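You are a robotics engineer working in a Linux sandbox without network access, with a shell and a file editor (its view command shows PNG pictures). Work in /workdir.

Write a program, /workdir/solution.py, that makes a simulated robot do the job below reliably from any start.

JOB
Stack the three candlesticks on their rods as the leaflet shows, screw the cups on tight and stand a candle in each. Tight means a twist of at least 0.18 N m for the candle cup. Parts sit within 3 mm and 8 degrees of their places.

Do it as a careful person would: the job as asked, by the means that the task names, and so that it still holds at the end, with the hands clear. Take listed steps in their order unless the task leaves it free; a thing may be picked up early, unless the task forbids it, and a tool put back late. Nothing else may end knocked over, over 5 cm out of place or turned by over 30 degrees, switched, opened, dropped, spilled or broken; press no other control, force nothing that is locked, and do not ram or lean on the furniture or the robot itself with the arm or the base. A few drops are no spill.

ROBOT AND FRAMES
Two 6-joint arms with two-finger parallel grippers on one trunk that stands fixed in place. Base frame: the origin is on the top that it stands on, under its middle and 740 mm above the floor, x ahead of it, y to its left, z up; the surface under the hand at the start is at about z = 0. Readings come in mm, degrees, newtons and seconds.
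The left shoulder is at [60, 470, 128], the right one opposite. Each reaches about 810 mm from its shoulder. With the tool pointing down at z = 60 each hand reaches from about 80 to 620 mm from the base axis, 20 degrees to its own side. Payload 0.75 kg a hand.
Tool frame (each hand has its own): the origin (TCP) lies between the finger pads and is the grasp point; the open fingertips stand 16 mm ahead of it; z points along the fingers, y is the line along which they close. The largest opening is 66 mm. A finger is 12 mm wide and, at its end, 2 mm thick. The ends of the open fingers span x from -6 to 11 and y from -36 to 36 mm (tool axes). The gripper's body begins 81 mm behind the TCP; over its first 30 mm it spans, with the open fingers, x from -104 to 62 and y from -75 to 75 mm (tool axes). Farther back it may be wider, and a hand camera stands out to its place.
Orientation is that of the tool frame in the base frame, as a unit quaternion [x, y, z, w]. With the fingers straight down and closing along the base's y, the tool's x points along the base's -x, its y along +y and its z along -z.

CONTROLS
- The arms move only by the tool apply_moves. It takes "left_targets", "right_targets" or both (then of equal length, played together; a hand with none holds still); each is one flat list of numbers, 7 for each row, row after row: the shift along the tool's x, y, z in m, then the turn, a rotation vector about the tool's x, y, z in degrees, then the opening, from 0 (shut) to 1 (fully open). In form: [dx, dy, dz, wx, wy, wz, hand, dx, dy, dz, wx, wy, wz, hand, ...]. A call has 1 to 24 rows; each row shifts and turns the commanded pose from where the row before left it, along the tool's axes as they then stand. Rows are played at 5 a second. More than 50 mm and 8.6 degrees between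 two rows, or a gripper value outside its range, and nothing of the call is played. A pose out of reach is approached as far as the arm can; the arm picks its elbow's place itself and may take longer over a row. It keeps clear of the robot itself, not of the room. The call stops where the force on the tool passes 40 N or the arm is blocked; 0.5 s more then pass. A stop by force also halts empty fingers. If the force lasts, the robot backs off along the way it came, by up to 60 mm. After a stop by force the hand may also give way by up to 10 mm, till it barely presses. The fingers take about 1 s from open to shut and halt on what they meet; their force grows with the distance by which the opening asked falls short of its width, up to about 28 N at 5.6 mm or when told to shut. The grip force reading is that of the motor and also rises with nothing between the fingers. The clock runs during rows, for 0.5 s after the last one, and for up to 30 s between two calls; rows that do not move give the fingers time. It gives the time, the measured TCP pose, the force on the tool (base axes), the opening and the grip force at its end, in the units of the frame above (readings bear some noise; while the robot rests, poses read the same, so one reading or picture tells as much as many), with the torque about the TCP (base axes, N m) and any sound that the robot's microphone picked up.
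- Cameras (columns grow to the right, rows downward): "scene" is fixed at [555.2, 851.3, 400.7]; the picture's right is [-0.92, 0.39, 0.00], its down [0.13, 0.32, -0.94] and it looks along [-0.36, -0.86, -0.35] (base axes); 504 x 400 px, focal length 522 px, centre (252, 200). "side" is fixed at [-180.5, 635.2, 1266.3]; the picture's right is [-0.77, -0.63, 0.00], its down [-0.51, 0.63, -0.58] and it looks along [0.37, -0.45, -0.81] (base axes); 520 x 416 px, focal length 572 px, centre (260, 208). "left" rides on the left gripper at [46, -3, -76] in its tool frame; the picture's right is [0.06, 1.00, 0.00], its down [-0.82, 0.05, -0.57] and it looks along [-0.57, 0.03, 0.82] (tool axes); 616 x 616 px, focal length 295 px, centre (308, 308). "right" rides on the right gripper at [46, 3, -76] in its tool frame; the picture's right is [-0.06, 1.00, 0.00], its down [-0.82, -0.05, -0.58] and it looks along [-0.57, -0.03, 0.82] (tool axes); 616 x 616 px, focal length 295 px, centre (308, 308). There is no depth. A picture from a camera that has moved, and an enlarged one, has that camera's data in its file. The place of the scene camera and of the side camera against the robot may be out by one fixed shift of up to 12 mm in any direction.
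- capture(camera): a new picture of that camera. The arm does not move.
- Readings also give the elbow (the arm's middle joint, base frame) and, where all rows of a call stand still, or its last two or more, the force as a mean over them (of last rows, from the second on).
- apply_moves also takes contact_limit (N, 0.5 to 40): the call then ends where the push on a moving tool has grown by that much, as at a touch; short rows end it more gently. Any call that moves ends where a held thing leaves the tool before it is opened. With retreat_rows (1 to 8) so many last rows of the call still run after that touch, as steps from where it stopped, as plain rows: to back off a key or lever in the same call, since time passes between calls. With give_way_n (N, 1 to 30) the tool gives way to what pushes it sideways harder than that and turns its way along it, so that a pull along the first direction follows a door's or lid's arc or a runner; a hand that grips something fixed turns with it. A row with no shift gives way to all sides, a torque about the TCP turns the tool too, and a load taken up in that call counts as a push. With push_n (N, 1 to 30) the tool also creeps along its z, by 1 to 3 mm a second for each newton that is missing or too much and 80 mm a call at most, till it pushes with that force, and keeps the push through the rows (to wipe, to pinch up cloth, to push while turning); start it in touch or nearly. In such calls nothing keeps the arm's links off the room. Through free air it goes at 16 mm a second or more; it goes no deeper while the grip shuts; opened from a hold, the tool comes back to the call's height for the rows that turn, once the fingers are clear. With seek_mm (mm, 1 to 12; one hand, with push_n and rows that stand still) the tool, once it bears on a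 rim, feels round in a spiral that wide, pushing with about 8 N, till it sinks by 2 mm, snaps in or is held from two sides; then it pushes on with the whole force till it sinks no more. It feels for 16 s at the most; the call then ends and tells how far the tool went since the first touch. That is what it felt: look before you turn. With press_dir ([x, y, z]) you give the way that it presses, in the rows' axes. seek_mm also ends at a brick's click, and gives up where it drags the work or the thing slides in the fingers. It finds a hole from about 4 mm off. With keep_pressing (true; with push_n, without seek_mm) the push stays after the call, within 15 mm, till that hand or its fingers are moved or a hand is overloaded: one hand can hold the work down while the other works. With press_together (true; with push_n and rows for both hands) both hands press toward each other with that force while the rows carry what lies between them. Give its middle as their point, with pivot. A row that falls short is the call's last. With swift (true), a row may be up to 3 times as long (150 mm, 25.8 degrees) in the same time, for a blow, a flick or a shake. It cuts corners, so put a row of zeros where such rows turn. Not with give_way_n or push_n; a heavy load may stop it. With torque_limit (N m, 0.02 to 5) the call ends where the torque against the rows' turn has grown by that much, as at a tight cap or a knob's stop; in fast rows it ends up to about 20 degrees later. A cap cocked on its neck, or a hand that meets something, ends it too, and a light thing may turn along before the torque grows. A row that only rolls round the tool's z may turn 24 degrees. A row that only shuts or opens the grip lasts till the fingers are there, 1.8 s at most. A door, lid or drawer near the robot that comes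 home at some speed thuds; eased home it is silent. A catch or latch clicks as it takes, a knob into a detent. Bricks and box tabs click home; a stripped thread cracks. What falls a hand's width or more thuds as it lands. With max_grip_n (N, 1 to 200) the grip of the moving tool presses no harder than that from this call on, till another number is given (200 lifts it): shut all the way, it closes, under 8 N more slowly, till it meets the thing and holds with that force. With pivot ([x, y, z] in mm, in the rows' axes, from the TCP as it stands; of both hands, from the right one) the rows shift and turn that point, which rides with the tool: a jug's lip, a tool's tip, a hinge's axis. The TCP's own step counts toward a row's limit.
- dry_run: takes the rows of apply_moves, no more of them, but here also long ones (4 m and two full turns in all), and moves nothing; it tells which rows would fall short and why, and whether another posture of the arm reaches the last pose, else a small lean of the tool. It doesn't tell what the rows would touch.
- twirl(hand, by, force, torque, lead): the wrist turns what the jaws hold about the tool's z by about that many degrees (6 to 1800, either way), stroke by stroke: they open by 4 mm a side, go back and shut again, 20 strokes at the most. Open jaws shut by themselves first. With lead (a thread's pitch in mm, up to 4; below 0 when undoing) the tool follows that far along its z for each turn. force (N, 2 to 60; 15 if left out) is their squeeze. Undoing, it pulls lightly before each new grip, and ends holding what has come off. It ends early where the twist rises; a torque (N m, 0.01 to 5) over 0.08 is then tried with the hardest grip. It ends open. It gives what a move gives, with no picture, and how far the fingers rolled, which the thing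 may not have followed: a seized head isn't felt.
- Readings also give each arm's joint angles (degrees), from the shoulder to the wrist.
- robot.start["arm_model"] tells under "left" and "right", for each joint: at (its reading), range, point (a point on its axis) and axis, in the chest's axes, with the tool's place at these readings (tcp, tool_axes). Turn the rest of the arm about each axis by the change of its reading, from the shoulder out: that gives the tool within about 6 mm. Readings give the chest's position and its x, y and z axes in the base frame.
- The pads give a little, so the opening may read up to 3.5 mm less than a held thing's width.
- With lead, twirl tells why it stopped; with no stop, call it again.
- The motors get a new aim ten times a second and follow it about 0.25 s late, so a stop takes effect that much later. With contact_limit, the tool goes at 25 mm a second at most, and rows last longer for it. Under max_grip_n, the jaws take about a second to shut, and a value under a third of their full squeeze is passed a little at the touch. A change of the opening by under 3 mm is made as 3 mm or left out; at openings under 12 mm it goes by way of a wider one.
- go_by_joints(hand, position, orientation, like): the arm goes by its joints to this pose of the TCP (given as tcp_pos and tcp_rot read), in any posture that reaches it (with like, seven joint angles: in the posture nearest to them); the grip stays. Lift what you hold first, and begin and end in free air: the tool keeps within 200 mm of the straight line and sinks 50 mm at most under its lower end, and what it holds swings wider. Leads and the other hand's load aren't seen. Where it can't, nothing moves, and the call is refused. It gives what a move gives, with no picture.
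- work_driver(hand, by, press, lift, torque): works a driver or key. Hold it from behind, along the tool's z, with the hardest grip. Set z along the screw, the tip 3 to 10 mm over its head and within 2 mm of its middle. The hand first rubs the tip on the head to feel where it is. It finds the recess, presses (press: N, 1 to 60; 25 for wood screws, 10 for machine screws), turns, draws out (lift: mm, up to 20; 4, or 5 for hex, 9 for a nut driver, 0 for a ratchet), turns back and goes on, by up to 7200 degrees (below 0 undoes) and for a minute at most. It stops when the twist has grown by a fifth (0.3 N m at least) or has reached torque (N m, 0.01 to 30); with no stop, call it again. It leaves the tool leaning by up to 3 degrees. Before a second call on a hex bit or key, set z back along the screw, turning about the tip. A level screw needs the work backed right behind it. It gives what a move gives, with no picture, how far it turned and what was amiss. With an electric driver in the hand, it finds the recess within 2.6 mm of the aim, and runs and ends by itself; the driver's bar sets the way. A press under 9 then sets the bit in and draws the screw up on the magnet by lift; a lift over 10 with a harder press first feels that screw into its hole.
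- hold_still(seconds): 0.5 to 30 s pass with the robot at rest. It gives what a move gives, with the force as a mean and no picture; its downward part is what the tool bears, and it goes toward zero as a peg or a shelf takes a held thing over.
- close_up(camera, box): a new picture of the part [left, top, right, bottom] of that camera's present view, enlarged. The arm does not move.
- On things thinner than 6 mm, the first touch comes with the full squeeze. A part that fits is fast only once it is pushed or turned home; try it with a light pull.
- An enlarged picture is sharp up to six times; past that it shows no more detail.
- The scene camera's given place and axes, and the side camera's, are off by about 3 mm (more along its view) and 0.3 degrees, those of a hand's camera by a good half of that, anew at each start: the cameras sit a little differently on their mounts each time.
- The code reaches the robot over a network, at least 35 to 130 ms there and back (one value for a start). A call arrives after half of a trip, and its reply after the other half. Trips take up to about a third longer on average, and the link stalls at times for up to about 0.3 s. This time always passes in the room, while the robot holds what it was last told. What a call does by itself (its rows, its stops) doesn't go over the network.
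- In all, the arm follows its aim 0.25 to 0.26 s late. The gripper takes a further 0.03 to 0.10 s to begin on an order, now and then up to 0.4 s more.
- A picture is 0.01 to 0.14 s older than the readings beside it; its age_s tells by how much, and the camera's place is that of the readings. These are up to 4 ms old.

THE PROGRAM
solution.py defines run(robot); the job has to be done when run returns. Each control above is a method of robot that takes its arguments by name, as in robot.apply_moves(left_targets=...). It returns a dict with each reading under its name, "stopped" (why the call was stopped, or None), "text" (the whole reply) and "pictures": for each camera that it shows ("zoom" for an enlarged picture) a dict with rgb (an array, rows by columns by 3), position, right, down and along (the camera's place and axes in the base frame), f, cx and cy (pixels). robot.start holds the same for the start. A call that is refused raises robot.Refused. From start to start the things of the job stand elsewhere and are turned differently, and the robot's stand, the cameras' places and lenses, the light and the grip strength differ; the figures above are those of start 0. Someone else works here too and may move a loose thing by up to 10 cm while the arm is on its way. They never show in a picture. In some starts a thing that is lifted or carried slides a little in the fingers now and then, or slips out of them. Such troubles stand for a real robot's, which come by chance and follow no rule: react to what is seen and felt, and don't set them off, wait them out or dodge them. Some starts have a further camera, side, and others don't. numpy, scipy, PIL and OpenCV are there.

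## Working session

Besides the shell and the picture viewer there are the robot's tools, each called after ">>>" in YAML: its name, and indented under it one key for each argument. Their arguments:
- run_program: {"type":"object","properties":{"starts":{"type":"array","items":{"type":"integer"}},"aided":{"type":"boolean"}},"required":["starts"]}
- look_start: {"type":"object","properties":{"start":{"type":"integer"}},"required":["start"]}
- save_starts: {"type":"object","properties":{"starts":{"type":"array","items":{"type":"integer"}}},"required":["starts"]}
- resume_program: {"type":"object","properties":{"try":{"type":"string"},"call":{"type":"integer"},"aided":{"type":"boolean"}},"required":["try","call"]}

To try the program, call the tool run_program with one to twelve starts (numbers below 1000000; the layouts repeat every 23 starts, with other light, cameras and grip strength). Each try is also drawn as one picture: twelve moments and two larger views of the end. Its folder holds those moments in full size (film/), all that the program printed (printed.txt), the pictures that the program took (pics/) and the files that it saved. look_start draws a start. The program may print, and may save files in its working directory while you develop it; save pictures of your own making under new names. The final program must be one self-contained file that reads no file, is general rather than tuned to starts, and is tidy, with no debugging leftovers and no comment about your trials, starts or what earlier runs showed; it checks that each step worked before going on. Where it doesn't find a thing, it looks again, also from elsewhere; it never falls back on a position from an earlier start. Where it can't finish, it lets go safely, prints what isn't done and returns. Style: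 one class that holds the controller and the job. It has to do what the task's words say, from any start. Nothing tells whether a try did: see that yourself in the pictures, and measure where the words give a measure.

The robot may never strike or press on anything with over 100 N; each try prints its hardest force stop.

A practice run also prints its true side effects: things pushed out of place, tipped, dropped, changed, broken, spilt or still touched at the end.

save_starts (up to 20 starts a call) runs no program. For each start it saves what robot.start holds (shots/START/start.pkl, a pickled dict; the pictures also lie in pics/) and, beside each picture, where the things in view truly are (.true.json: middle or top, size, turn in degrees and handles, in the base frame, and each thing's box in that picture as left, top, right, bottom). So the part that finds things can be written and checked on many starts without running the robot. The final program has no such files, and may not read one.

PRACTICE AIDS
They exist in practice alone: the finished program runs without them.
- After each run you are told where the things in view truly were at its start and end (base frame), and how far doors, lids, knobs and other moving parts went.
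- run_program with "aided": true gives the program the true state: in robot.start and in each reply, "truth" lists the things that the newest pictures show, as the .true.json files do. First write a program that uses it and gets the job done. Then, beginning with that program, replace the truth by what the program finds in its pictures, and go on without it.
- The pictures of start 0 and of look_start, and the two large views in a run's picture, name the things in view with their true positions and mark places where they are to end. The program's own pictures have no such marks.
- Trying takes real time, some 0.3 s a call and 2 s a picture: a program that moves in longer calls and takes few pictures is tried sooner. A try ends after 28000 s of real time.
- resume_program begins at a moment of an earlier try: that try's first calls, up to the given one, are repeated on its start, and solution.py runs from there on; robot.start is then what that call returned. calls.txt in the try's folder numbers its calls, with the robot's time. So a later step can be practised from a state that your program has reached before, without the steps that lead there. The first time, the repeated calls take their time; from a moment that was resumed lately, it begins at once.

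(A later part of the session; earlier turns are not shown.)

```bash
cd /workdir && cat src/45_map* src/50_plan*
```

```text
    # ---- The map of the table ------------------------------------------------------------

    def mosaic(self, views, height):
        """Brightness, warmth and redness in plan view, as most of the views see them."""
        stack = np.full((len(views), *PLAN_SHAPE, 3), np.inf, np.float32)
        for layer, view in zip(stack, views):
            tint, seen = self.flatten(self.register(view), self.tint(view), height)
            layer[seen] = tint[seen]
        stack.sort(0)
        count = np.isfinite(stack).sum(0)
        median = np.take_along_axis(stack, count[None] // 2, 0)[0]
        return np.moveaxis(np.where(count > 0, median, np.nan), -1, 0)

    @staticmethod
    def rectangle(likeness, size, top, span=90):
        """The prism of that size whose rim stands out best in a plan view, and by how much."""
        likeness = np.nan_to_num(np.clip(likeness, -1, 1)).astype(np.float32)
        inner = np.round(np.array(size) / PLAN_CELL).astype(int)
        boxes = np.array([inner - 10, inner, inner + 10])
        areas = np.diff(boxes.prod(1))

        def best_at(yaw):
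            warp = cv2.getRotationMatrix2D((PLAN_SHAPE[1] / 2, PLAN_SHAPE[0] / 2), yaw, 1)
            warp[:, 2] += 320 - np.array(PLAN_SHAPE[::-1]) / 2
            turned = cv2.warpAffine(likeness, warp, (640, 640))
            core, inside, whole = (cv2.boxFilter(turned, -1, box, normalize=False) for box in boxes)
            contrast = (inside - core) / areas[0] - (whole - inside) / areas[1]
            _, score, _, cell = cv2.minMaxLoc(contrast)
            cell = cv2.invertAffineTransform(warp) @ np.append(cell - (1 - inner % 2) / 2, 1)
            return score / 2, yaw, cell * PLAN_CELL + PLAN_CORNER

        rough = max(map(best_at, np.arange(-span, span, 3.0) - 90), key=lambda fit: fit[0])[1]
        score, yaw, centre = max(map(best_at, rough + np.arange(-2, 2.1, 0.4)), key=lambda fit: fit[0])
        return prism(centre, top, size=size, yaw=np.radians(yaw)), score

    def map_plank(self, views):
        """Finds the plank, and from it about where the rods are."""
        _, warm, red = self.mosaic(views, PLANK_TOP)
        likeness = np.minimum((red - 0.028) / 0.015, (warm + 0.15) / 0.03)
        plank, score = self.rectangle(likeness, PLANK_SIZE, PLANK_TOP)
        if score < 0.4:
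            return False
        along = turn(2, plank[6])[:, 0]
        if not self.rods:
            self.rods = [Record(stack=[], top=PLANK_TOP) for _ in ROD_TIPS]
        elif along @ (self.rods[2].tip - self.rods[0].tip) < 0:
            along = -along
        for i, rod in enumerate(self.rods):
            rod.tip = np.append(plank[:2], ROD_TIPS[i]) + along * (i - 1) * ROD_SPACING
        self.plank = plank
        return True

    def map_table(self, views):
        """Finds the mat, the rack, the leaflet and whatever else stands behind the mat."""
        bright, warm, red = self.mosaic(views, MAT_TOP / 2)
        brown = np.minimum((red + 0.022) / 0.012, (warm + 0.17) / 0.03)
        self.mat = self.rectangle(brown, MAT_SIZE, MAT_TOP, 30)[0]
        away = turn(2, self.mat[6])[:2, 1]
        behind = (self.cells - self.mat[:2]) @ away - MAT_SIZE[1] / 2
        paper = np.where((behind > -30) & (behind < 130), (-0.2 - warm) / 0.04, 0)
        paper = cv2.morphologyEx(np.nan_to_num(paper), cv2.MORPH_CLOSE, np.ones((1, 17)))
        foot = self.rectangle(paper, (LEAFLET_WIDTH, 60), 0, 30)[0]
        leaflet = prism(foot[:2] + turn(2, foot[6])[:2, 1] * 120, LEAFLET_TOP, 0,
                        (LEAFLET_WIDTH, 300), foot[6], LEAFLET_SLOPE)
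        odd = (behind > 50) & ((warm < -0.22) | (bright < -0.3) | (red > 0.04))
        odd = cv2.morphologyEx(np.uint8(odd), cv2.MORPH_OPEN, np.ones((11, 11)))[::8, ::8] > 0
        others = [prism(cell, 220, 18) for cell in self.cells[::8, ::8][odd]
                  if distances(np.append(cell, 0), leaflet)[0] > 40]
        bright, warm, red = self.mosaic(views, RACK_TOP)
        pale = np.minimum.reduce([(-0.02 - red) / 0.012, (bright - 0.08) / 0.08, (warm + 0.1) / 0.03])
        rack = self.rectangle(pale, RACK_SIZE, RACK_TOP)[0]
        bases = [prism(shoulder, top, radius) for shoulder in SHOULDER.values()
                 for top, radius in ((22, 105), (85, 68), (165, 55))]
        post = [prism((0, 0), 50, 60), prism((0, 0), 900, 32)]
        wall = prism(self.mat[:2] + turn(2, self.mat[6])[:2, 0] * (MAT_SIZE[0] / 2 + WALL_GAP + 200),
                     2000, size=(400, 2000), yaw=self.mat[6])
        self.fixtures = [leaflet, rack, wall, *others, *bases, *post]

    def floor(self, point):
        """The height of the mat or the table under a point."""
        return MAT_TOP if distances(point * [1, 1, 0], self.mat)[0] < 0 else 0.0

    def bulk(self, part):
        """A loose part as an obstacle."""
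        top = part.centre[2] + self.resting_height(part.kind, -part.axis)
        lean = np.hypot(*part.axis[:2])
        length = max(2 * HALF[part.kind] * lean - RADIUS[part.kind], 0)
        return prism(part.centre, top + 6 * (part.kind == "candle") * part.axis[2], RADIUS[part.kind],
                     (length, 0), np.arctan2(part.axis[1], part.axis[0]))

    @staticmethod
    def plank_under(tips):
        along = tips[2] - tips[0]
        return prism(tips[1], PLANK_TOP, size=PLANK_SIZE, yaw=np.arctan2(along[1], along[0]))

    def move_rod(self, rod, point):
        rod.tip = np.append(point[:2], rod.tip[2])
        self.plank = self.plank_under([rod.tip for rod in self.rods])

    def obstacles(self, *spared):
        """All that stands on the table, the plank first, but for the spared parts and rods."""
        prisms = [self.plank.copy(), *self.fixtures]
        prisms += [self.bulk(part) for part in self.parts if not any(part is s for s in spared)]
        for rod in self.rods:
            if any(rod is s for s in spared):
                prisms[0][2] -= 16
                continue
            prisms.append(prism(rod.tip, rod.tip[2], 4))
            prisms += [self.bulk(Record(kind=part.kind, centre=self.on_axis(rod, part.height), axis=UP))
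                       for part in rod.stack]
        return np.array(prisms)

    @staticmethod
    def on_axis(rod, height):
        return np.append(rod.tip[:2], height)

    def plausible(self, part):
        """Whether a part that was seen rests on something, and is none that is already known."""
        lowest = part.centre[2] - self.resting_height(part.kind, part.axis)
        supports = np.array([self.plank, self.fixtures[1]])
        below = distances(part.centre * [1, 1, 0], supports) < 10
        return (-7 < lowest < supports[below, 2].max(initial=MAT_TOP) + 7
                and distances(part.centre, self.obstacles()[1:]).min() > 6)

    # ---- Keeping clear of things ---------------------------------------------------------

    @staticmethod
    def finger_balls(gap):
        right = FINGER + [0, gap / 2, 0, 0]
        return np.vstack([right, right * [1, -1, 1, 1]])

    @staticmethod
    def load_balls(load):
        radius, half = RADIUS[load.kind], HALF[load.kind]
        size = min(radius, half)
        offsets = np.vstack([ring(6) * (radius - size), np.linspace(-UP, UP, 5) * (half - size)])
        return np.c_[load.centre + offsets @ frame(load.axis).T, np.full(len(offsets), size)]

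    def clearance(self, hand, q, gap, prisms, load=None):
        """For each posture, how far the arm keeps from the prisms, and how far from the ground.

        All but the fingers and the load count as thicker than they are.
        """
        balls = np.vstack([self.finger_balls(gap), *([self.load_balls(load)] if load else []), BODY])
        position, rotation = self.pose(hand, q)
        elbow, wrist, nominal, _ = self.links(hand, q)
        forearm = wrist[:, None] + (elbow - wrist)[:, None] * FOREARM_BALLS[:, :1]
        points = np.hstack([position[:, None] + balls[:, :3] @ np.swapaxes(rotation, 1, 2), forearm])
        radii = np.r_[balls[:, 3], FOREARM_BALLS[:, 1]]
        berth = BERTH * (np.arange(len(radii)) >= len(balls) - len(BODY))
        near = prisms[(distances(position, prisms).min(0) < 330) | (prisms[:, 2] > 400)]
        own_base = distances(points + (nominal - position)[:, None], KEEP_OUT[hand])[..., 0]
        free = np.minimum(distances(points, near).min(-1, initial=999) - berth, own_base) - radii
        ground = np.minimum(distances(points, self.mat)[..., 0], points[..., 2]) - radii
        return free.min(1), (ground - 4 * (radii > 10)).min(1)

    @staticmethod
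    def off_base(hand, position):
        """The level direction away from an arm's base for a hand close by it, else no direction."""
        offset = (position - SHOULDER[hand]) * [1, 1, 0]
        return unit(offset) * (np.linalg.norm(offset, axis=-1, keepdims=True) < 190)

    def raised(self, hand, q, rise):
        """A posture with the wrist higher up, drawn in as far as its reach needs."""
        _, wrist, _, rotation = self.links(hand, q)
        offset = wrist + UP * rise - SHOULDER[hand]
        farthest = np.sqrt(max(max(585, np.linalg.norm(wrist - SHOULDER[hand])) ** 2 - offset[2] ** 2, 1))
        offset[:2] *= min(1, farthest / np.hypot(*offset[:2]))
        q = self.angles(hand, SHOULDER[hand] + offset + rotation[:, 2] * TOOL, rotation)
        return np.clip(q, LOW[hand], HIGH[hand])

    def route(self, hand, goal):
        """The corners of a short joint path to a posture that keeps clear of everything."""
        arm, start, prisms = self.arms[hand], self.arms[hand].aim, self.obstacles()
        best, rises = None, (0, 40, 90, 150, 230)
        for up, down in sorted(product(rises, rises), key=sum):
            corners = [start, self.raised(hand, start, up), self.raised(hand, goal, down), goal]
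            path = np.vstack([start, self.paced(hand, corners, 0.45, ease=False)])
            gap = self.finger_gap(hand)
            free = np.minimum(*self.clearance(hand, path, gap, prisms, arm.load))
            run = np.r_[0, np.cumsum(self.step_sizes(hand, path))] * 12
            need = np.minimum(np.minimum(free[0] + run, free[-1] + run[-1] - run), 32) - 2
            lack = (need - free).max()
            if best is None or lack < best[0] - 1:
                best = lack, corners[1:]
            if lack <= 0:
                break
        return best[1]

    def travel(self, hand, goal):
        """Takes a hand to a posture, with the other one out of its way."""
        for other, arm in self.arms.items():
            if other != hand and not arm.parked:
                self.park(other)
        self.go(hand, goal)

    def go(self, hand, goal):
        self.arms[hand].trim = np.zeros(3)
        for _ in range(3):
            stopped = self.drive(hand, self.route(hand, goal))
            if not stopped and np.linalg.norm(self.tool(hand)[0] - self.pose(hand, goal)[0]) < 22:
                return
            self.recover(hand)
        raise RuntimeError(f"the {hand} arm is blocked")

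    def recover(self, hand):
        """After a stop: rises a little, makes the command known again and checks on the load."""
        self.set_gap(hand, self.arms[hand].gap)
        position, rotation = self.tool(hand)
        self.line(hand, position + UP * 20, rotation)
        self.sync(hand)
        self.check_load(hand)

    def check_load(self, hand):
        arm = self.arms[hand]
        if arm.load and not self.holds(hand, arm.load.kind):
            kind, arm.load = arm.load.kind, None
            self.lose(kind, self.tool(hand)[0], f"slipped out of the {hand} hand")

    def lose(self, kind, point, how):
        """Notes where a part was last known to be, and breaks off what was being done with it."""
        self.lost.append((kind, point))
        raise RuntimeError(f"a {kind} {how}")

    def lookout(self, hand, x, y, z, heading, lean):
        side = SIDE[hand]
        return self.solve(hand, np.array([x, y * side, z], float), facing_down(heading * side, lean))[0]

    def park(self, hand):
        self.go(hand, self.lookout(hand, *PARKING))
        self.arms[hand].parked = True

    # ---- Choosing how to hold things -----------------------------------------------------

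    @staticmethod
    def hold(kind, tilt):
        """A part's pose in the tool's axes, when held at that tilt."""
        height, reach = GRIP[kind] if abs(tilt) < 120 else (0, 9)
        axis = facing_down(0, tilt)[2]
        pad = np.array([0 if kind == "cup" else PAD_X, 0, reach])
        return Record(kind=kind, axis=axis, centre=pad - axis * height)

    @staticmethod
    def opening(kind):
        return min(2 * RADIUS[kind] + (22 if kind == "cup" else 14), FULL_GAP)

    @staticmethod
    def way_out(rotation):
        """The steepest direction in which open fingers can leave a part."""
        return unit(UP - rotation[..., 1] * rotation[..., 2:, 1])

    @staticmethod
    def carrying(load, centre, axis, like):
        """The tool pose, turned least from `like`, that puts a load at a pose."""
        rotation = swing(like @ load.axis, axis) @ like
        return centre - rotation @ load.centre, rotation

    def ways(self, hand, load, centre, axis, rise, prisms):
        """The ways round in which a hand can bring a load to a pose from above, best first."""
        rotation = frame(axis) @ turn(2, np.radians(np.arange(0, 360, 7.5))) @ frame(load.axis).T
        position = centre - rotation @ load.centre
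        above = position + self.way_out(rotation) * rise + self.off_base(hand, position) * rise / 3
        q, usable = self.solve(hand, np.stack([position, above]), np.stack([rotation, rotation]))
        kept = np.nonzero(usable.all(0) & (rotation[:, 2, 2] < -0.3))[0]
        if not len(kept):
            return []
        q, gap = q[:, kept], self.opening(load.kind)
        free, ground = (values.reshape(2, -1).min(0)
                        for values in self.clearance(hand, q.reshape(-1, 6), gap, prisms))
        spare = np.minimum(q - LOW[hand], HIGH[hand] - q).min((0, 2))
        cost = (40 * np.exp(-free / 6) + 4 * np.exp(-free / 25) + 3 * np.exp(-ground)
                + 3 * np.exp(-spare / 0.1) + q[0, :, 3] ** 2 + 0.25 * q[0, :, 5] ** 2
                + 3 * rotation[kept, 2, 1] ** 2
                + sum(12 * np.exp(-((q[0] - way.q) ** 2).sum(1) / 0.15)
                      for way in self.shunned if way.hand == hand))
        return [Record(hand=hand, position=position[kept[i]], rotation=rotation[kept[i]],
                       q=q[0, i], above=q[1, i], cost=cost[i])
                for i in np.argsort(cost) if cost[i] < 120]

    def choose(self, ways, task):
        """The best of the ways; it is noted, to be shunned if a setback follows."""
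        if not ways:
            raise RuntimeError(f"there is no way to {task}")
        self.chosen = ways[:1]
        return ways[0]

    def costs(self, kind, centre, axis, rise, prisms, tilts=TILTS):
        """The cost of holding a part at a pose, for each hand and tilt that can."""
        options = {(hand, tilt): self.ways(hand, self.hold(kind, tilt), centre, axis, rise, prisms)
                   for hand in SIDE for tilt in tilts}
        return {key: ways[0].cost for key, ways in options.items() if ways}

    def seat(self, kind, rod):
        """A part's centre on a rod: where it comes to rest, and where it is about to go on."""
        rest = rod.top + HALF[kind] - CUP_DEPTH * (kind == "candle")
        entry = max(rod.top, rod.tip[2]) + HALF[kind]
        return self.on_axis(rod, rest), self.on_axis(rod, entry)

    def fitting_ways(self, hand, load, rod):
        """The ways round in which a hand can put a load on a rod."""
        rest, entry = self.seat(load.kind, rod)
        lowest = self.on_axis(rod, max(rest[2], self.lowest_release(load, rod)))
        return self.ways(hand, load, lowest, UP, entry[2] - lowest[2] + 16, self.obstacles(rod))

    @staticmethod
    def lowest_release(load, rod):
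        """The height of a load's centre at which the rod's tip nears the palm."""
        return rod.tip[2] - (PALM - 7 + load.centre[2]) / max(-load.axis[2], 0.5)

    def fitting_costs(self, kind, rod):
        """The cost of putting a part on a rod, for each hand and tilt that can."""
        tilts = {"cup": (0,), "candle": (0, 10, 20, 30, 40)}.get(kind, (0, 10, 20, 30))
        options = {(hand, tilt): self.fitting_ways(hand, self.hold(kind, tilt), rod)
                   for hand in SIDE for tilt in tilts}
        return {(hand, tilt): ways[0].cost + ((tilt - 17) / 14) ** 2
                for (hand, tilt), ways in options.items() if ways}

    def picking_costs(self, part):
        return self.costs(part.kind, part.centre, part.axis, HOVER, self.obstacles(part))

    @staticmethod
    def cheapest(first, second):
        """The least cost of one hold that does for two poses, and that hold."""
        return min(((first[key] + second[key], key) for key in first if key in second),
                   default=(1000, None))

    def free_spots(self, part, prisms):
        """Roomy, level places within easy reach of both hands, or else of one."""
        cells = self.cells[::4, ::4].reshape(-1, 2)
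        cells = np.c_[cells, np.zeros(len(cells))][(abs(cells - [310, 0]) < [200, 420]).all(1)]
        room = distances(cells, prisms).min(1)
        edge = abs(distances(cells, self.mat + [0, 0, 900, 0, 0, 0, 0, 0])[:, 0])
        beyond = []
        for hand, side in SIDE.items():
            x, y, _ = (cells - SHOULDER[hand]).T
            beyond.append(np.maximum.reduce([np.hypot(x, y) - 570, -side * y * 0.33 - x, 0 * x]))
        size = max(RADIUS[part.kind], HALF[part.kind] * (part.axis[2] < 0.7))
        left, spots = (room > size + 16) & (edge > size + 5), []
        for shares in [(1, 1)] * 6 + [(1, 0.1), (0.1, 1)] * 3:
            worth = np.where(left, np.minimum(room, 85) - np.dot(shares, beyond), -np.inf)
            if left.any():
                spots.append(cells[worth.argmax()])
                left &= np.linalg.norm(cells - spots[-1], axis=1) > 40
        return [spot + UP * self.floor(spot) for spot in spots]

    def relay(self, part, picking, fitting):
        """Where and how best to set a part down on its way: cost, hold, centre and axis."""
        kind, prisms, options = part.kind, self.obstacles(part), []
        spots = self.free_spots(part, prisms)
        for axes in ([UP], ring(8)):
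            for spot, axis in product(spots, axes):
                centre = spot + UP * self.resting_height(kind, axis)
                there = self.costs(kind, centre, axis, HOVER, prisms)
                cost, key = self.cheapest(picking, there)
                slanted = [c + 20 for (_, tilt), c in there.items() if 35 < abs(tilt) < 55]
                onward = min([self.cheapest(there, fitting)[0], *(slanted if axis[2] < 0.5 else [])])
                options.append((cost + onward, key, centre, axis))
            if options and (part.axis[2] > 0.7 or min(option[0] for option in options) < 60):
                break
        return min(options, key=lambda option: option[0], default=(1000, None, None, None))

    def next_move(self, kind, rods):
        """The part to take and its rod, by the pairing that is easiest as a whole."""
        parts = [part for part in self.parts if part.kind == kind]
        picking = [self.picking_costs(part) for part in parts]
        fitting = [self.fitting_costs(kind, rod) for rod in rods]
        table = np.array([[min(self.cheapest(a, b)[0], 25 + min(a.values(), default=200)) + 30 * part.misses
                           for b in fitting] for a, part in zip(picking, parts)])
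        i, j = min(zip(*linear_sum_assignment(table)), key=lambda pair: table[pair])
        return parts[i], rods[j], picking[i], fitting[j]
```

```bash
cd /workdir && cat src/55_find* src/70_job* src/90_run*
```

```text
    # ---- Finding things ------------------------------------------------------------------

    def vantages(self, point, height, hands=SIDE):
        """Postures that show a point from close by, each next one from a new side."""
        options = []
        for hand, tilt in product(hands, (0, 20, 35)):
            load = self.hold("disc", tilt)
            ways = self.ways(hand, load, point + UP * height, UP, 0, self.obstacles())
            options += [way for way in ways if way.cost < 9]
        chosen = []
        for way in options:
            way.eye = way.position + way.rotation @ self.arms[way.hand].eye
        while options and len(chosen) < 3:
            chosen.append(min(options, key=lambda way: way.cost + sum(
                20 * np.exp(-np.linalg.norm(way.eye - other.eye) / 35) for other in chosen)))
        return chosen

    def sight_rod(self, hand, rod, reach):
        fit = self.inspect(hand, "rod", rod.tip, [UP], reach, 0.25, upright=True, scales=(1,))
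        return fit if fit and abs(fit.centre[2] - rod.tip[2]) < 12 else None

    def measure_rods(self):
        """Sights the rods' tips from several sides, and calibrates the arms on them too."""
        groups = [Record(kind="rod", centre=rod.tip, axis=UP, sightings=[]) for rod in self.rods]
        for hand, (rod, group) in product(SIDE, zip(self.rods, groups)):
            for way in self.vantages(rod.tip, 45, [hand]):
                self.travel(hand, way.q)
                group.sightings += filter(None, [self.sight_rod(hand, rod, 9)])
        groups = [group for group in groups if len(group.sightings) > 1]
        self.adjust(self.groups + groups)
        for rod, group in product(self.rods, groups):
            if np.linalg.norm(group.centre - rod.tip) < 20:
                self.move_rod(rod, group.centre)
        self.rods_known = len(groups) == len(self.rods)

    def adopt(self, sighting):
        """Takes a part that was seen into the list of loose parts."""
        part = Record(kind=sighting.kind, misses=0)
        self.note(part, sighting)
        self.parts.append(part)
        return part

    def note(self, part, sighting):
        """Takes over a part's pose, as upright or as lying level if it nearly is."""
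        part.centre, part.axis = sighting.centre.copy(), sighting.axis
        if part.axis[2] > np.cos(np.radians(4)):
            part.axis = UP
        elif abs(part.axis[2]) < np.sin(np.radians(3)):
            part.axis = unit(part.axis * [1, 1, 0])
        part.centre[2] = max(part.centre[2], self.resting_height(part.kind, part.axis) - 2)

    def forget(self, part):
        self.parts = [other for other in self.parts if other is not part]

    def missing(self, kind):
        """How many parts of a kind are unaccounted for; one that keeps failing may be a false one."""
        known = [part for part in self.parts if part.misses < 2]
        known += [part for rod in self.rods for part in rod.stack]
        return COUNT[kind] - sum(part.kind == kind for part in known)

    def survey(self):
        """Looks the table over, calibrates the arms and finds the parts and the rods."""
        views, sightings, self.parts, self.groups = [], [], [], []
        for hand in SIDE:
            self.sync(hand)
            self.park(hand)
        for hand in SIDE:
            first = []
            for lookout in LOOKOUTS[-1::-3]:
                self.travel(hand, self.lookout(hand, *lookout))
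                first.append(self.capture(hand))
            self.calibrate_camera(hand, first)
            for lookout in LOOKOUTS:
                self.travel(hand, self.lookout(hand, *lookout))
                views.append(self.capture(hand))
                sightings += self.spot(views[-1], COUNT)
        groups = self.calibrate_arms(sightings)
        self.map_table(views)
        if not self.map_plank(views):
            self.find_rods()
        for group in groups:
            if group.support > 0.25 and self.missing(group.kind) > 0 and self.plausible(group):
                self.groups.append(group)
                self.adopt(group)
        self.measure_rods()
        for part, group in zip(self.parts, self.groups):
            self.note(part, group)
        for group in groups:
            if self.missing(group.kind) > 0 and self.plausible(group):
                self.search([group.kind], group.centre, everywhere=False)
        self.search(COUNT)

    def fresh_lookouts(self):
        """Postures near the lookouts, a new choice each time, that keep clear of everything."""
        for hand, lookout in product(SIDE, LOOKOUTS):
            shifted = lookout + self.random.uniform(-1, 1, 5) * [25, 25, 0, 25, 0] - [0, 0, 25, 0, 0]
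            goal = self.lookout(hand, *shifted)
            for _ in range(5):
                if self.clearance(hand, goal[None], FULL_GAP, self.obstacles())[0][0] > 25:
                    yield hand, goal
                    break
                goal = self.raised(hand, goal, 30)

    def look_from(self, hand, goal):
        self.arms[hand].gap = FULL_GAP
        self.travel(hand, goal)
        return self.capture(hand)

    def search(self, kinds, near=None, everywhere=True):
        """Looks for missing parts, first near a point and then from all the lookouts."""
        postures = [(way.hand, way.q) for height in (120, 190) if near is not None
                    for way in self.vantages(near * [1, 1, 0], height)[:2 + everywhere]]
        for hand, goal in chain(postures, self.fresh_lookouts() if everywhere else []):
            kinds = [kind for kind in kinds if self.missing(kind) > 0]
            if not kinds:
                return
            prisms = self.obstacles()

            def unexplained(point):
                on_plank = distances(point * [1, 1, 0], self.plank)[0] < 5
                return distances(point, prisms).min() > 0 and (on_plank or not 45 < point[2] < 70)

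            for fit in self.spot(self.look_from(hand, goal), kinds, unexplained, (MAT_TOP, PLANK_TOP)):
                if fit.score > 0.28 and self.missing(fit.kind) > 0 and self.plausible(fit):
                    self.adopt(fit)

    def sight_rods(self):
        """Looks at the top of each rod that has no candle on it; tells whether all were seen."""
        for rod in self.rods:
            if rod.stack and rod.stack[-1].kind == "candle":
                continue
            for way in self.vantages(self.on_axis(rod, max(rod.top, rod.tip[2])), 60):
                self.travel(way.hand, way.q)
                if self.find_top(way.hand, rod) is not None:
                    break
            else:
                return False
        return True

    def find_rods(self):
        """Finds the rods anew, and if they are not near their old places, the plank first."""
        if not self.rods or not self.sight_rods():
            views = [self.look_from(hand, goal) for hand, goal in self.fresh_lookouts()]
            if not self.map_plank(views) or not self.sight_rods():
                raise RuntimeError("the plank with its rods was not found")
        self.rods_known = True

    # ---- The job -------------------------------------------------------------------------

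    def move_one(self, kind, rods):
        """Takes one part of a kind to one of the rods, or to a spot on the way there."""
        if not any(part.kind == kind and part.misses not in (2, 5) for part in self.parts):
            self.search([kind])
        if not any(part.kind == kind for part in self.parts):
            raise RuntimeError(f"no loose {kind} was found")
        part, rod, picking, fitting = self.next_move(kind, rods)
        cost, key = self.cheapest(picking, fitting)
        spot = None
        if cost > 25:
            relay_cost, relay_key, *relay_spot = self.relay(part, picking, fitting)
            if relay_cost + 10 < cost:
                key, spot = relay_key, relay_spot
        part.misses += 1
        if key is None:
            raise RuntimeError(f"a {kind} is out of reach")
        hand, tilt = key
        self.pick(hand, part, tilt)
        if spot:
            self.set_down(hand, *spot)
        elif kind == "cup":
            self.screw_on(hand, rod)
        else:
            self.put_on(hand, rod)
        self.chosen, self.shunned = [], self.shunned if spot else []

    def regroup(self):
        """After a setback: frees the hands and finds what is no longer where it was."""
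        self.free_hands()
        if not self.rods_known:
            self.find_rods()
        while self.lost:
            kind, point = self.lost.pop()
            self.search([kind], point)

    def free_hands(self):
        for hand, arm in self.arms.items():
            if arm.load:
                self.put_aside(hand)

    def persist(self, action, tries):
        """Repeats an action, through setbacks, until it has nothing left to do."""
        for _ in range(tries):
            try:
                if not action():
                    return True
            except RuntimeError as setback:
                print(f"Setback: {setback}.")
            except self.robot.Refused as refusal:
                print(f"Setback: {refusal}")
                for hand in SIDE:
                    self.sync(hand)
            self.chosen, self.shunned = [], self.shunned + self.chosen
        return False

    def open_places(self, kind, numbers):
        return [self.rods[i] for i in numbers if all(part.kind != kind for part in self.rods[i].stack)]

    def advance(self, kind, numbers):
        """Works on a step of the leaflet; tells whether there was anything left to do."""
        rods = self.open_places(kind, numbers)
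        if rods:
            self.regroup()
            outer = [rod for rod in rods if rod is not self.rods[1]]
            self.move_one(kind, outer if outer and kind == "candle" else rods)
        return bool(rods)

    def build(self):
        """Does the whole job, or as much of it as can be done in order."""
        steps = list(STEPS)
        if self.persist(self.survey, 2):
            self.persist(self.draw_plank, 2)
            while steps and self.persist(partial(self.advance, *steps[0]), 6 + 4 * len(steps[0][1])):
                steps.pop(0)
        self.persist(self.free_hands, 3)
        for hand in SIDE:
            self.persist(partial(self.park, hand), 2)
        for kind, numbers in steps:
            count = len(self.open_places(kind, numbers) if self.rods else numbers)
            print(f"Not done: {count} of {len(numbers)} in the step '{kind}'.")


def run(robot):
    cv2.setNumThreads(1)
    CandlestickBuilder(robot).build()
```

```bash
cd /workdir && cat src/60_handle*; cat exp/dev.py exp/full.py
```

```text
    # ---- Picking up and setting down -----------------------------------------------------

    def holds(self, hand, kind):
        return -8 < self.finger_gap(hand) - 2 * RADIUS[kind] < 4

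    def close_in(self, hand, position, rotation, heights, tolerance=0.0, leeway=0):
        """Comes down toward a pose in free air, each step correcting what the last left over.

        From the third step on it ends as soon as the tool is in line within the tolerance.
        If the robot keeps the hand off its base, the aim is shifted by up to the leeway.
        """
        arm, out = self.arms[hand], self.way_out(rotation)
        for number, height in enumerate(heights):
            stopped = self.line(hand, position + out * height, rotation)
            miss = self.tool(hand)[0] - position - out * height
            if stopped or np.linalg.norm(miss) > (9 if number == len(heights) - 1 else 18):
                self.recover(hand)
                shift = self.off_base(hand, position) * 3
                if stopped == "out of reach" and leeway > 0 and shift.any():
                    return self.close_in(hand, position + shift, rotation, heights, 0, leeway - 3)
                raise RuntimeError(f"the {hand} hand met something")
            if number >= 2 and np.hypot(miss[0], miss[1]) < tolerance:
                break
            if np.linalg.norm(miss) > 0.4:
                arm.trim = arm.trim - np.clip(0.75 * miss, -3, 3)

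    def withdraw(self, hand, rise):
        """Lifts the hand straight off what is between its fingers."""
        arm = self.arms[hand]
        position, rotation = self.pose(hand, arm.aim)
        position = np.append((position - arm.trim)[:2], self.tool(hand)[0][2])
        if self.line(hand, position + self.way_out(rotation) * rise, rotation):
            self.recover(hand)

    def look_again(self, hand, part):
        """Measures a loose part anew; it is forgotten if it is gone."""
        axes = np.vstack([part.axis, self.postures(part.kind)])
        fit = (self.inspect(hand, part.kind, part.centre, cone(part.axis, 9, 7), 10, 0.3, 0.1)
               or self.inspect(hand, part.kind, part.centre, axes, 22, 0.24, 0.1))
        if not fit:
            self.forget(part)
            self.lose(part.kind, part.centre, "was not where it had been")
        if part.kind in BEADS and fit.score < 0.45 and np.linalg.norm(fit.centre - part.centre) < 5:
            fit.axis = part.axis
        if part.kind in REVERSIBLE and fit.axis[2] < 0.3 and fit.axis @ part.axis < 0:
            fit.axis = -fit.axis
        self.note(part, fit)

    def pick(self, hand, part, tilt):
        """Takes a loose part up."""
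        load, kind = self.hold(part.kind, tilt), part.kind
        for _ in range(3):
            ways = self.ways(hand, load, part.centre, part.axis, HOVER, self.obstacles(part))
            way = self.choose(ways, f"come at a {kind}")
            self.arms[hand].gap = self.opening(kind)
            self.travel(hand, way.above)
            centre, axis = part.centre, part.axis
            self.look_again(hand, part)
            if np.linalg.norm(part.centre - centre) < 7 and angle_between(part.axis, axis) < 8:
                break
        else:
            raise RuntimeError(f"a {kind} looked different from each side")
        position, rotation = self.carrying(load, part.centre, part.axis, way.rotation)
        self.close_in(hand, position, rotation, (24, 8, 0), leeway=9)
        self.set_gap(hand, 0)
        if not self.holds(hand, kind):
            self.set_gap(hand, self.opening(kind))
            self.withdraw(hand, HOVER)
            self.look_again(hand, part)
            raise RuntimeError(f"the fingers missed a {kind}")
        position, rotation = self.tool(hand)
        load.centre = (part.centre - position) @ rotation * [1, 0, 1]
        self.arms[hand].load = load
        self.forget(part)
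        self.withdraw(hand, HOVER)
        self.measure_load(hand)

    def measure_load(self, hand):
        """Looks at how the load sits in the fingers."""
        load = self.arms[hand].load
        position, rotation = self.tool(hand)
        centre, axis = position + rotation @ load.centre, rotation @ load.axis
        axes = [rotation @ turn(1, np.radians(lean)) @ load.axis for lean in range(-24, 25, 6)]
        fit = self.inspect(hand, load.kind, centre, axes, 7, scales=(0.96, 1, 1.04))
        if fit:
            load.centre = (fit.centre - fit.view.tcp) @ fit.view.tool
            load.axis = fit.axis @ fit.view.tool * np.sign(fit.axis @ axis)
        self.check_load(hand)

    def let_go(self, hand):
        arm = self.arms[hand]
        self.set_gap(hand, self.opening(arm.load.kind))
        arm.load = None

    def set_down(self, hand, centre, axis):
        """Puts the load down on a free spot."""
        load = self.arms[hand].load
        way = self.choose(self.ways(hand, load, centre, axis, HOVER / 2, self.obstacles()),
                          f"set a {load.kind} down")
        self.travel(hand, way.above)
        self.measure_load(hand)
        position, rotation = self.carrying(load, centre, axis, way.rotation)
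        self.close_in(hand, position, rotation, (12, 5))
        self.line(hand, position - UP * 1.5, rotation, 0.15)
        self.let_go(hand)
        part = self.adopt(Record(kind=load.kind, centre=centre, axis=axis))
        self.withdraw(hand, HOVER)
        self.look_again(hand, part)

    def put_aside(self, hand):
        """Frees a hand by setting its load down on a free spot, upright if it can."""
        load, prisms = self.arms[hand].load, self.obstacles()
        spots, options = self.free_spots(Record(kind=load.kind, axis=ring(1)[0]), prisms), []
        for axis, spot in product([UP, *ring(8)], spots):
            centre = spot + UP * self.resting_height(load.kind, axis)
            options += [(way.cost + 15 * (1 - axis[2]), centre, axis)
                        for way in self.ways(hand, load, centre, axis, HOVER / 2, prisms)[:1]]
        if options:
            return self.set_down(hand, *min(options, key=lambda option: option[0])[1:])
        self.let_go(hand)
        self.lose(load.kind, self.tool(hand)[0], "could not be set down")

    # ---- Bringing the rods within reach --------------------------------------------------

    def shortfall(self, tips):
        """By how much in all the hands, pointing straight down, fall short of the rods' tips."""
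        lacks = []
        for hand, side in SIDE.items():
            offsets = tips + UP * (TOOL + 55) - SHOULDER[hand]
            waist = self.solve(hand, tips + UP * 20, facing_down(0))[0][:, 0] * -side
            beyond = (waist - np.radians(max(np.abs(WAIST[hand])) - 1.5)) * np.hypot(*offsets.T[:2])
            lacks.append(np.maximum(np.linalg.norm(offsets, axis=1) - 597, beyond))
        return np.maximum(np.min(lacks, 0), 0).sum()

    def plan_drag(self, origin):
        """The rod to draw the plank by, the shift, and where the rods' tips will then be."""
        tips, options = np.array([rod.tip for rod in self.rods]), []
        for number, way, length in product(range(3), ring(24), range(5, 66, 5)):
            moved = tips + way * length
            if number != 1:
                trail = tips[number] + (tips[1] - tips[number]) * 2.4
                along = unit((trail - moved[number]) * [1, 1, 0])
                spacing = abs(np.arange(3) - number)[:, None] * ROD_SPACING
                moved[:, :2] = (moved[number] + along * spacing)[:, :2]
            if (np.linalg.norm(moved[1] - origin[1]) > 42
                    or angle_between(moved[2] - moved[0], origin[2] - origin[0]) > 18):
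                continue
            plank = self.plank_under(moved)
            crowding = sum(max(RADIUS[part.kind] + 6 - distances(part.centre * [1, 1, 0], plank)[0], 0)
                           for part in self.parts)
            cost = 2 * self.shortfall(moved) + 0.2 * np.linalg.norm(moved - tips) + 0.7 * crowding
            options.append((cost, self.rods[number], way * length, moved))
        return min(options, key=lambda option: option[0], default=(0, None, None, tips))[1:]

    def draw_plank(self):
        """Slides the plank a little, by a bare rod, if a cup could not be screwed on where it is."""
        origin = np.array([rod.tip for rod in self.rods])
        for _ in range(3):
            lack = self.shortfall(np.array([rod.tip for rod in self.rods]))
            if lack < 3:
                return
            rod, shift, tips = self.plan_drag(origin)
            if self.shortfall(tips) > lack - 2:
                return
            options = [(way, grip) for hand, tilt in product(SIDE, (0, 10, 20, 30))
                       for grip in [self.hold("rod", tilt)]
                       for way in self.ways(hand, grip, rod.tip, UP, 85, self.obstacles(rod))]
            if not options:
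                return
            way, grip = min(options, key=lambda option: option[0].cost
                            - 2 * abs(option[0].rotation[:, 1] @ unit(shift)))
            hand = way.hand
            self.arms[hand].gap = self.opening("rod")
            self.travel(hand, way.above)
            self.find_top(hand, rod)
            position, rotation = self.carrying(grip, rod.tip, UP, way.rotation)
            self.close_in(hand, position, rotation, (40, 15, 0))
            self.set_gap(hand, 0)
            self.rods_known = False
            for share in (0.5, 1, 1):
                self.line(hand, position + shift * share + UP * 2, rotation, 0.1)
                miss = (self.tool(hand)[0] - position - shift * share) * [1, 1, 0]
                self.arms[hand].trim = self.arms[hand].trim - np.clip(0.7 * miss, -6, 6)
            self.relax(hand, 1)
            self.set_gap(hand, self.opening("rod"))
            self.withdraw(hand, 85)
            for each, tip in zip(self.rods, tips):
                self.move_rod(each, tip)
            self.find_rods()

    # ---- Putting parts on the rods -------------------------------------------------------

    def shows(self, hand, points):
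        """Which points, given in tool axes, the camera sees past the load and the fingers."""
        arm, load = self.arms[hand], self.arms[hand].load
        sight = arm.eye + (points[:, None] - arm.eye) * np.linspace(0.1, 1, 40)[:, None]
        along = (sight - load.centre) @ load.axis
        aside = np.linalg.norm(cross(sight - load.centre, load.axis), axis=-1)
        margin = RADIUS["cup"] - 2 if load.kind == "candle" else 6
        behind = (abs(along) < HALF[load.kind] + 1) & (aside < RADIUS[load.kind] + margin)
        balls = self.finger_balls(2 * RADIUS[load.kind])
        apart = np.linalg.norm(sight[:, :, None] - balls[:, :3], axis=-1) - balls[:, 3]
        seen = (points - arm.eye) @ arm.gaze.T
        in_view = abs(seen[:, :2]).max(1) < 0.85 * seen[:, 2]
        return in_view & ~behind.any(1) & (apart.min((1, 2)) > 7)

    def peek(self, hand, rod, like):
        """A posture near the way onto a rod from which the camera sees the rod's top."""
        load = self.arms[hand].load
        entry = self.seat(load.kind, rod)[1]
        position, rotation = self.carrying(load, entry, UP, like)
        offsets = np.array(list(product(range(-60, 41, 10), range(-50, 51, 10), range(12, 61, 8))))
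        offsets = offsets @ frame(UP, -rotation[:, 0] + rotation[:, 2]).T
        q, usable = self.solve(hand, position + offsets, rotation)
        points = (entry - UP * HALF[load.kind] - position - offsets) @ rotation
        sight = unit((points - self.arms[hand].eye) @ rotation.T)
        cost = np.linalg.norm(offsets, axis=1) + 50 * np.hypot(*sight.T[:2]) / -sight[:, 2]
        options = np.nonzero(usable & self.shows(hand, points))[0]
        if not len(options):
            return self.solve(hand, position + UP * 14, rotation)[0]
        options = options[np.argsort(cost[options])][:60]
        free = self.clearance(hand, q[options], 2 * RADIUS[load.kind], self.obstacles(), load)[0]
        return q[options[np.argmin(cost[options] + 10 * np.maximum(11 - free, 0))]]

    def find_top(self, hand, rod):
        """Where the top of a rod, or of the cup on it, is seen to be; None if it is not seen."""
        if rod.top > rod.tip[2]:
            fit = self.sight_cup(hand, self.on_axis(rod, rod.top - HALF["cup"]))
            top = fit and fit.centre + UP * HALF["cup"]
        else:
            fit = self.sight_rod(hand, rod, 6) or self.sight_rod(hand, rod, 20)
            ray = fit and fit.centre - fit.view.eye
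            top = fit and fit.view.eye + ray * (rod.tip[2] - fit.view.eye[2]) / ray[2]
        if fit:
            self.move_rod(rod, top)
        return top

    def sight_cup(self, hand, centre):
        return (self.inspect(hand, "cup", centre, [UP], 6, 0.26, 0.3, upright=True)
                or self.inspect(hand, "cup", centre, [UP], 20, 0.19, 0.3, upright=True))

    def load_centre(self, hand):
        position, rotation = self.tool(hand)
        return position + rotation @ self.arms[hand].load.centre

    def lower(self, hand, start, depth, rotation):
        """Lowers the load from a centre, with a light push if it sticks; gives how far it sank."""
        origin, asked, sunk = start - rotation @ self.arms[hand].load.centre, 0.0, 0.0
        while sunk < depth - 1.5:
            further = min(asked + (7 if sunk < 5 else 22), sunk + 22, depth + min(asked - sunk, 9))
            if further < asked + 1:
                break
            asked = further
            if self.line(hand, origin - UP * asked, rotation, 0.17):
                self.recover(hand)
                return 0.0
            sunk = start[2] - self.load_centre(hand)[2]
        if asked > sunk + 4:
            self.relax(hand)
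        return start[2] - self.load_centre(hand)[2]

    def line_up(self, hand, rod):
        """Brings the load just over a rod or its cup; gives the centre at entry and the tool's axes."""
        load = self.arms[hand].load
        for _ in range(3):
            way = self.choose(self.fitting_ways(hand, load, rod), f"bring a {load.kind} to its rod")
            self.travel(hand, self.peek(hand, rod, way.rotation))
            self.measure_load(hand)
            expected, top = rod.tip, self.find_top(hand, rod)
            if top is None:
                self.rods_known = False
                raise RuntimeError("a rod was not where it had been")
            if np.linalg.norm(rod.tip - expected) < 5:
                break
        entry = top + UP * HALF[load.kind]
        position, rotation = self.carrying(load, entry, UP, way.rotation)
        tolerance = 0.4 if load.kind in ("cup", "candle") else 0.7
        self.close_in(hand, position, rotation, (12, 8, 5, 4, 3, 2.5, 2), tolerance)
        return entry, rotation

    def put_on(self, hand, rod):
        """Threads the load onto a rod, or stands it in the rod's cup, and checks that it sits."""
        load = self.arms[hand].load
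        rest = self.seat(load.kind, rod)[0][2]
        for _ in range(4):
            entry, rotation = self.line_up(hand, rod)
            depth = entry[2] - max(rest + 0.5, self.lowest_release(load, rod))
            sunk = self.lower(hand, entry, depth, rotation)
            if sunk > min(depth - 3, 9):
                break
            self.withdraw(hand, 15 + max(sunk, 0))
        else:
            raise RuntimeError(f"a {load.kind} would not go on")
        self.let_go(hand)
        self.withdraw(hand, max(sunk + 22, HOVER))
        self.check_seat(hand, load.kind, rod)

    def check_seat(self, hand, kind, rod):
        """Looks whether a part sits in its place, from elsewhere if need be, and counts it."""
        rest = self.seat(kind, rod)[0]
        rod.stack.append(Record(kind=kind, height=rest[2]))
        top = self.on_axis(rod, max(rod.tip[2], rest[2] + HALF[kind]))
        for way in [None, *self.vantages(top, 40)]:
            if way:
                hand = way.hand
                self.travel(hand, way.q)
            fit = self.inspect(hand, kind, rest, cone(UP, 6, 6), 6, colour=0.05)
            if fit and np.linalg.norm((fit.centre - rest) * [1, 1, 0.8]) < 4.5:
                rod.top = rest[2] + HALF[kind]
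                return
        rod.stack.pop()
        self.lose(kind, rest, "did not come to sit in its place")

    # ---- Screwing the cups on ------------------------------------------------------------

    def start_thread(self, hand, rod):
        """Presses the cup lightly onto its rod and turns it, until it is seen to have gone on."""
        load = self.arms[hand].load
        for _ in range(5):
            entry, rotation = self.line_up(hand, rod)
            self.line(hand, entry - UP * (THREAD_LEAD_IN + 1) - rotation @ load.centre, rotation, 0.17)
            self.twist(hand, HIGH[hand][5], 0.3, torque_limit=SNUG)
            self.measure_load(hand)
            centre = self.load_centre(hand)
            if centre[2] < entry[2] - THREAD_LEAD_IN / 2:
                self.relax(hand)
                self.let_go(hand)
                return centre
            self.withdraw(hand, 20)
            self.sync(hand)
        raise RuntimeError("a cup would not go on")

    def regrip(self, hand, rod, centre, angle, pad):
        """Turns the open hand back and takes the cup anew; gives where the cup is."""
        self.twist(hand, angle, 0.95)
        fit = self.sight_cup(hand, centre)
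        if not fit:
            self.withdraw(hand, HOVER)
            fit = self.sight_cup(hand, centre)
        if not fit:
            self.lose("cup", centre, "came off its rod")
        self.move_rod(rod, fit.centre)
        grip = self.hold("cup", 0)
        grip.centre[0] = pad
        position, rotation = self.carrying(grip, fit.centre, UP, self.tool(hand)[1])
        self.close_in(hand, position, rotation, (1, 0.5, 0, 0, 0), 0.6)
        self.set_gap(hand, 0)
        return fit.centre

    def stroke(self, hand, by, speed, torque):
        """Turns the cup on and lets go of it; tells whether the twist grew to that torque.

        The hand presses down meanwhile, so that the plank does not turn along.
        """
        self.relax(hand, 7 if torque > SNUG else 4)
        goal = min(self.arms[hand].aim[5] + np.radians(by), HIGH[hand][5])
        stopped = self.twist(hand, goal, speed, torque_limit=torque)
        if stopped and torque > SNUG:
            self.twist(hand, self.arms[hand].aim[5] + np.radians(6), speed, torque_limit=1.0)
        self.relax(hand)
        self.set_gap(hand, self.opening("cup"))
        if stopped:
            self.recover(hand)
        return "torque" in (stopped or "")

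    def screw_on(self, hand, rod):
        """Sets the cup on its rod, runs it down to the plate and tightens it."""
        start = centre = self.start_thread(hand, rod)
        torques = list(TIGHT)
        for _ in range(14):
            centre = self.regrip(hand, rod, centre, LOW[hand][5] + 0.05, 0)
            if not self.stroke(hand, 360, 0.4, SNUG):
                continue
            centre = self.regrip(hand, rod, centre, -0.5, PAD_X)
            if centre[2] > start[2] - 2.5:
                self.set_gap(hand, self.opening("cup"))
                continue
            if self.stroke(hand, 45, 0.12, torques[0]):
                break
            torques = torques[1:] or torques
        else:
            print("Not done: a cup did not come tight.")
        self.withdraw(hand, HOVER)
        self.check_seat(hand, "cup", rod)
import pickle,time,os,json,traceback
np.set_printoptions(precision=1,suppress=True,linewidth=220)
VERBOSE=0
class Proxy:
    def __init__(s,robot): s.r=robot; s.n=0; s.start=robot.start; s.Refused=robot.Refused; s.log=None
    def __getattr__(s,name):
        f=getattr(s.r,name)
        def call(**k):
            s.n+=1
            try: r=f(**k)
            except s.Refused as e: s.log('REFUSED',name,str(e)[:200]); raise
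            if 'out of reach' in r['text']: s.log('SHORT',[l for l in r['text'].splitlines() if 'out of reach' in l][0][40:200])
            if r.get('stopped'): s.log('STOP',name,r['stopped'].split('; the comm')[0][:200])
            for l in r['text'].splitlines():
                if name in('apply_moves','go_by_joints') and not l.startswith(('left_','right_','chest','clock','stopped')) and 'out of reach' not in l and 'allow a turn' not in l and 'so far' not in l: s.log('TEXT',l[:150])
            return r
        return call
def harness(robot,ck=None):
    cv2.setNumThreads(1)
    P=Proxy(robot); F=open('log.txt','w',buffering=1); tiles=[]; t0=time.time()
    def log(*a):
        F.write('%d '%P.n+' '.join('%.2f'%x if isinstance(x,(float,np.floating)) else str(x) for x in a)+'\n')
    P.log=log
    if ck:
        B=CandlestickBuilder.__new__(CandlestickBuilder); P.n,d=pickle.load(open(ck,'rb')); B.lost=[]; B.rods_known=True; B.chosen=[]; B.shunned=[]; B.__dict__.update(d); B.robot=P; B.state=robot.start
    else: B=CandlestickBuilder(P)
    B.log=log
    def wrap(name,before=None,after=None):
        f=getattr(B,name,None)
        if f is None: return
        def g(*a,**k):
            if before: before(*a,**k)
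            try: r=f(*a,**k)
            except RuntimeError as e:
                if not getattr(e,'told',0): e.told=1; log('SETBACK',name,e)
                raise
            if after: after(r,*a,**k)
            return r
        setattr(B,name,g)
    last={}
    wrap('locate',after=lambda r,*a,**k:last.update(fit=r))
    def insp(r,hand,kind,guess,*a,**k):
        s=last.pop('fit',None)
        if s is None: return log('  inspect',kind,'out of view')
        log('  inspect',kind,'OK' if r else 'REJECTED','sc',s.score,'col',s.colour,'at',s.centre,'d',s.centre-guess,'tilt %.1f'%angle_between(s.axis,UP))
        v=s.view; size=220; px=B.outline(v,s.kind,s.centre,s.axis,2 if kind=='rod' else 3)[1]; u=(px.min(0)+px.max(0))/2; k=size/2/max(np.abs(px-u).max()*1.3,16)
        im=cv2.resize(cv2.warpAffine(v.rgb,np.array([[2*k,0,size-2*k*(u[0]-.5)-.5],[0,2*k,size-2*k*(u[1]-.5)-.5]]),(2*size,2*size)),(size,size),interpolation=cv2.INTER_AREA)
        for p in (px-u)*k+size/2-.5: cv2.circle(im,tuple(int(x*16) for x in p),10,(0,80,255) if r else (255,0,0),-1,cv2.LINE_AA,4)
        cv2.putText(im,'%d %s %.2f'%(P.n,kind,s.score),(2,12),0,.45,(255,0,255),1,cv2.LINE_AA); os.makedirs('tiles',exist_ok=True); cv2.imwrite('tiles/%04d.jpg'%P.n,im[:,:,::-1])
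    wrap('inspect',before=lambda *a,**k:last.pop('fit',0),after=insp)
    def save(*a,**k):
        d={k:v for k,v in vars(B).items() if not callable(v) and k not in('robot','state','groups')}; d['groups']=[]
        pickle.dump((P.n,d),open('ck_%d.pkl'%P.n,'wb'))
    wrap('move_one',before=lambda kind,rods:(save(),log('MOVE',kind,'t=%.0f real=%.0f cpu=%.0f'%(B.state['clock'],time.time()-t0,time.process_time()))))
    wrap('pick',before=lambda h,p,t:log('pick',h,p.kind,p.centre,p.axis,'tilt',t),after=lambda r,h,p,t:log('  gap',B.finger_gap(h)))
    def ml(r,h):
        l=B.arms[h].load; log('  load',l.centre,'t %.1f y %.1f'%(np.degrees(np.arctan2(-l.axis[0],-l.axis[2])),np.degrees(l.axis[1])))
    wrap('measure_load',after=ml)
    wrap('set_down',before=lambda h,c,a:log('set_down',h,c,a))
    wrap('line_up',after=lambda r,h,rod:log('  lined',r[0],'off',B.load_centre(h)-r[0]))
    wrap('lower',after=lambda r,h,s,d,R,**k:log('  lower',d,'sunk',r,'off',B.load_centre(h)-s,'F',np.array(B.state[h+'_force'])))
    wrap('search',before=lambda kinds,near=None,**k:[q for q in kinds if B.missing(q)>0] and log('search',[q for q in kinds if B.missing(q)>0],near))
    wrap('adopt',after=lambda r,s:log('  adopt',r.kind,r.centre,r.axis,getattr(s,'support',''),[round(float(x.score),2) for x in getattr(s,'sightings',[])] or getattr(s,'score','')))
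    wrap('measure_rods',after=lambda r:log('rods',[x.tip for x in B.rods]))
    wrap('plan_drag',after=lambda r,o:(save(),log('DRAG',r[0] and r[0].tip,r[1],r[2][:,:2].ravel())))
    wrap('find_rods',after=lambda r:log('rods',[x.tip for x in B.rods]))
    for n in('lose','find_rods','move_one','put_aside','draw_plank','put_on','screw_on','check_seat','look_again','recover','go','survey'): wrap(n)
    def mp(r,views):
        st=np.full((len(views),*PLAN_SHAPE,3),255,np.uint8); n=0
        for l,v in zip(st,views):
            im,c=B.flatten(v,v.rgb,20); l[c]=im[c]; n=n+c
        st.sort(0); B.planim=np.take_along_axis(st,(n//2)[None,...,None],0)[0].copy()
    def drawmap(*a):
        im=B.__dict__.pop('planim')
        for pr in [*B.obstacles(),B.mat]:
            pr=pr.copy(); pr[2]=999; im[abs(distances(np.dstack([B.cells,0*B.cells[...,0]]),pr)[...,0])<1.3]=(0,0,255)
        cv2.imwrite('map.png',im.transpose(1,0,2)[::-1,::-1,::-1])
    wrap('map_table',after=mp); wrap('survey',after=drawmap)
    def ln(r,h,p,R=None,*a,**k):
        if VERBOSE: log('     line miss',B.tool(h)[0]-p,'trim',B.arms[h].trim,B.arms[h].heading.astype(int),'F',np.array(B.state[h+'_force']))
    wrap('line',after=ln)
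    wrap('twist',before=lambda h,*a,**k:last.update(p0=B.tool(h)[0]),after=lambda r,h,a,sp,**k:log('  twist to %.0f'%np.degrees(B.joints(h)[5]),k.get('torque_limit',''),'T',B.state[h+'_wrist_torque'][2],'gap',B.finger_gap(h),'moved',B.tool(h)[0]-last.get('p0',0)))
    def gm(r,h,goal):
        m=B.tool(h)[0]-B.pose(h,goal)[0]
        if np.linalg.norm(m)>9: log('  GOMISS',m)
    wrap('go',after=gm)
    def cm(r,h,p,R,hs,*a,**k):
        m=B.tool(h)[0]-p-B.way_out(R)*hs[-1]
        if np.linalg.norm(m)>4 and not a: log('  CLOSEMISS',m)
    wrap('close_in',after=cm)
    B.save=save
    return B
def run(robot):
    B=harness(robot)
    try: B.build()
    except Exception as e: B.log(traceback.format_exc()); print(repr(e))
    B.log('END t=%.0f cpu=%.0f rss=%d'%(B.state['clock'],time.process_time(),__import__('resource').getrusage(0).ru_maxrss/1024)); B.save()
```

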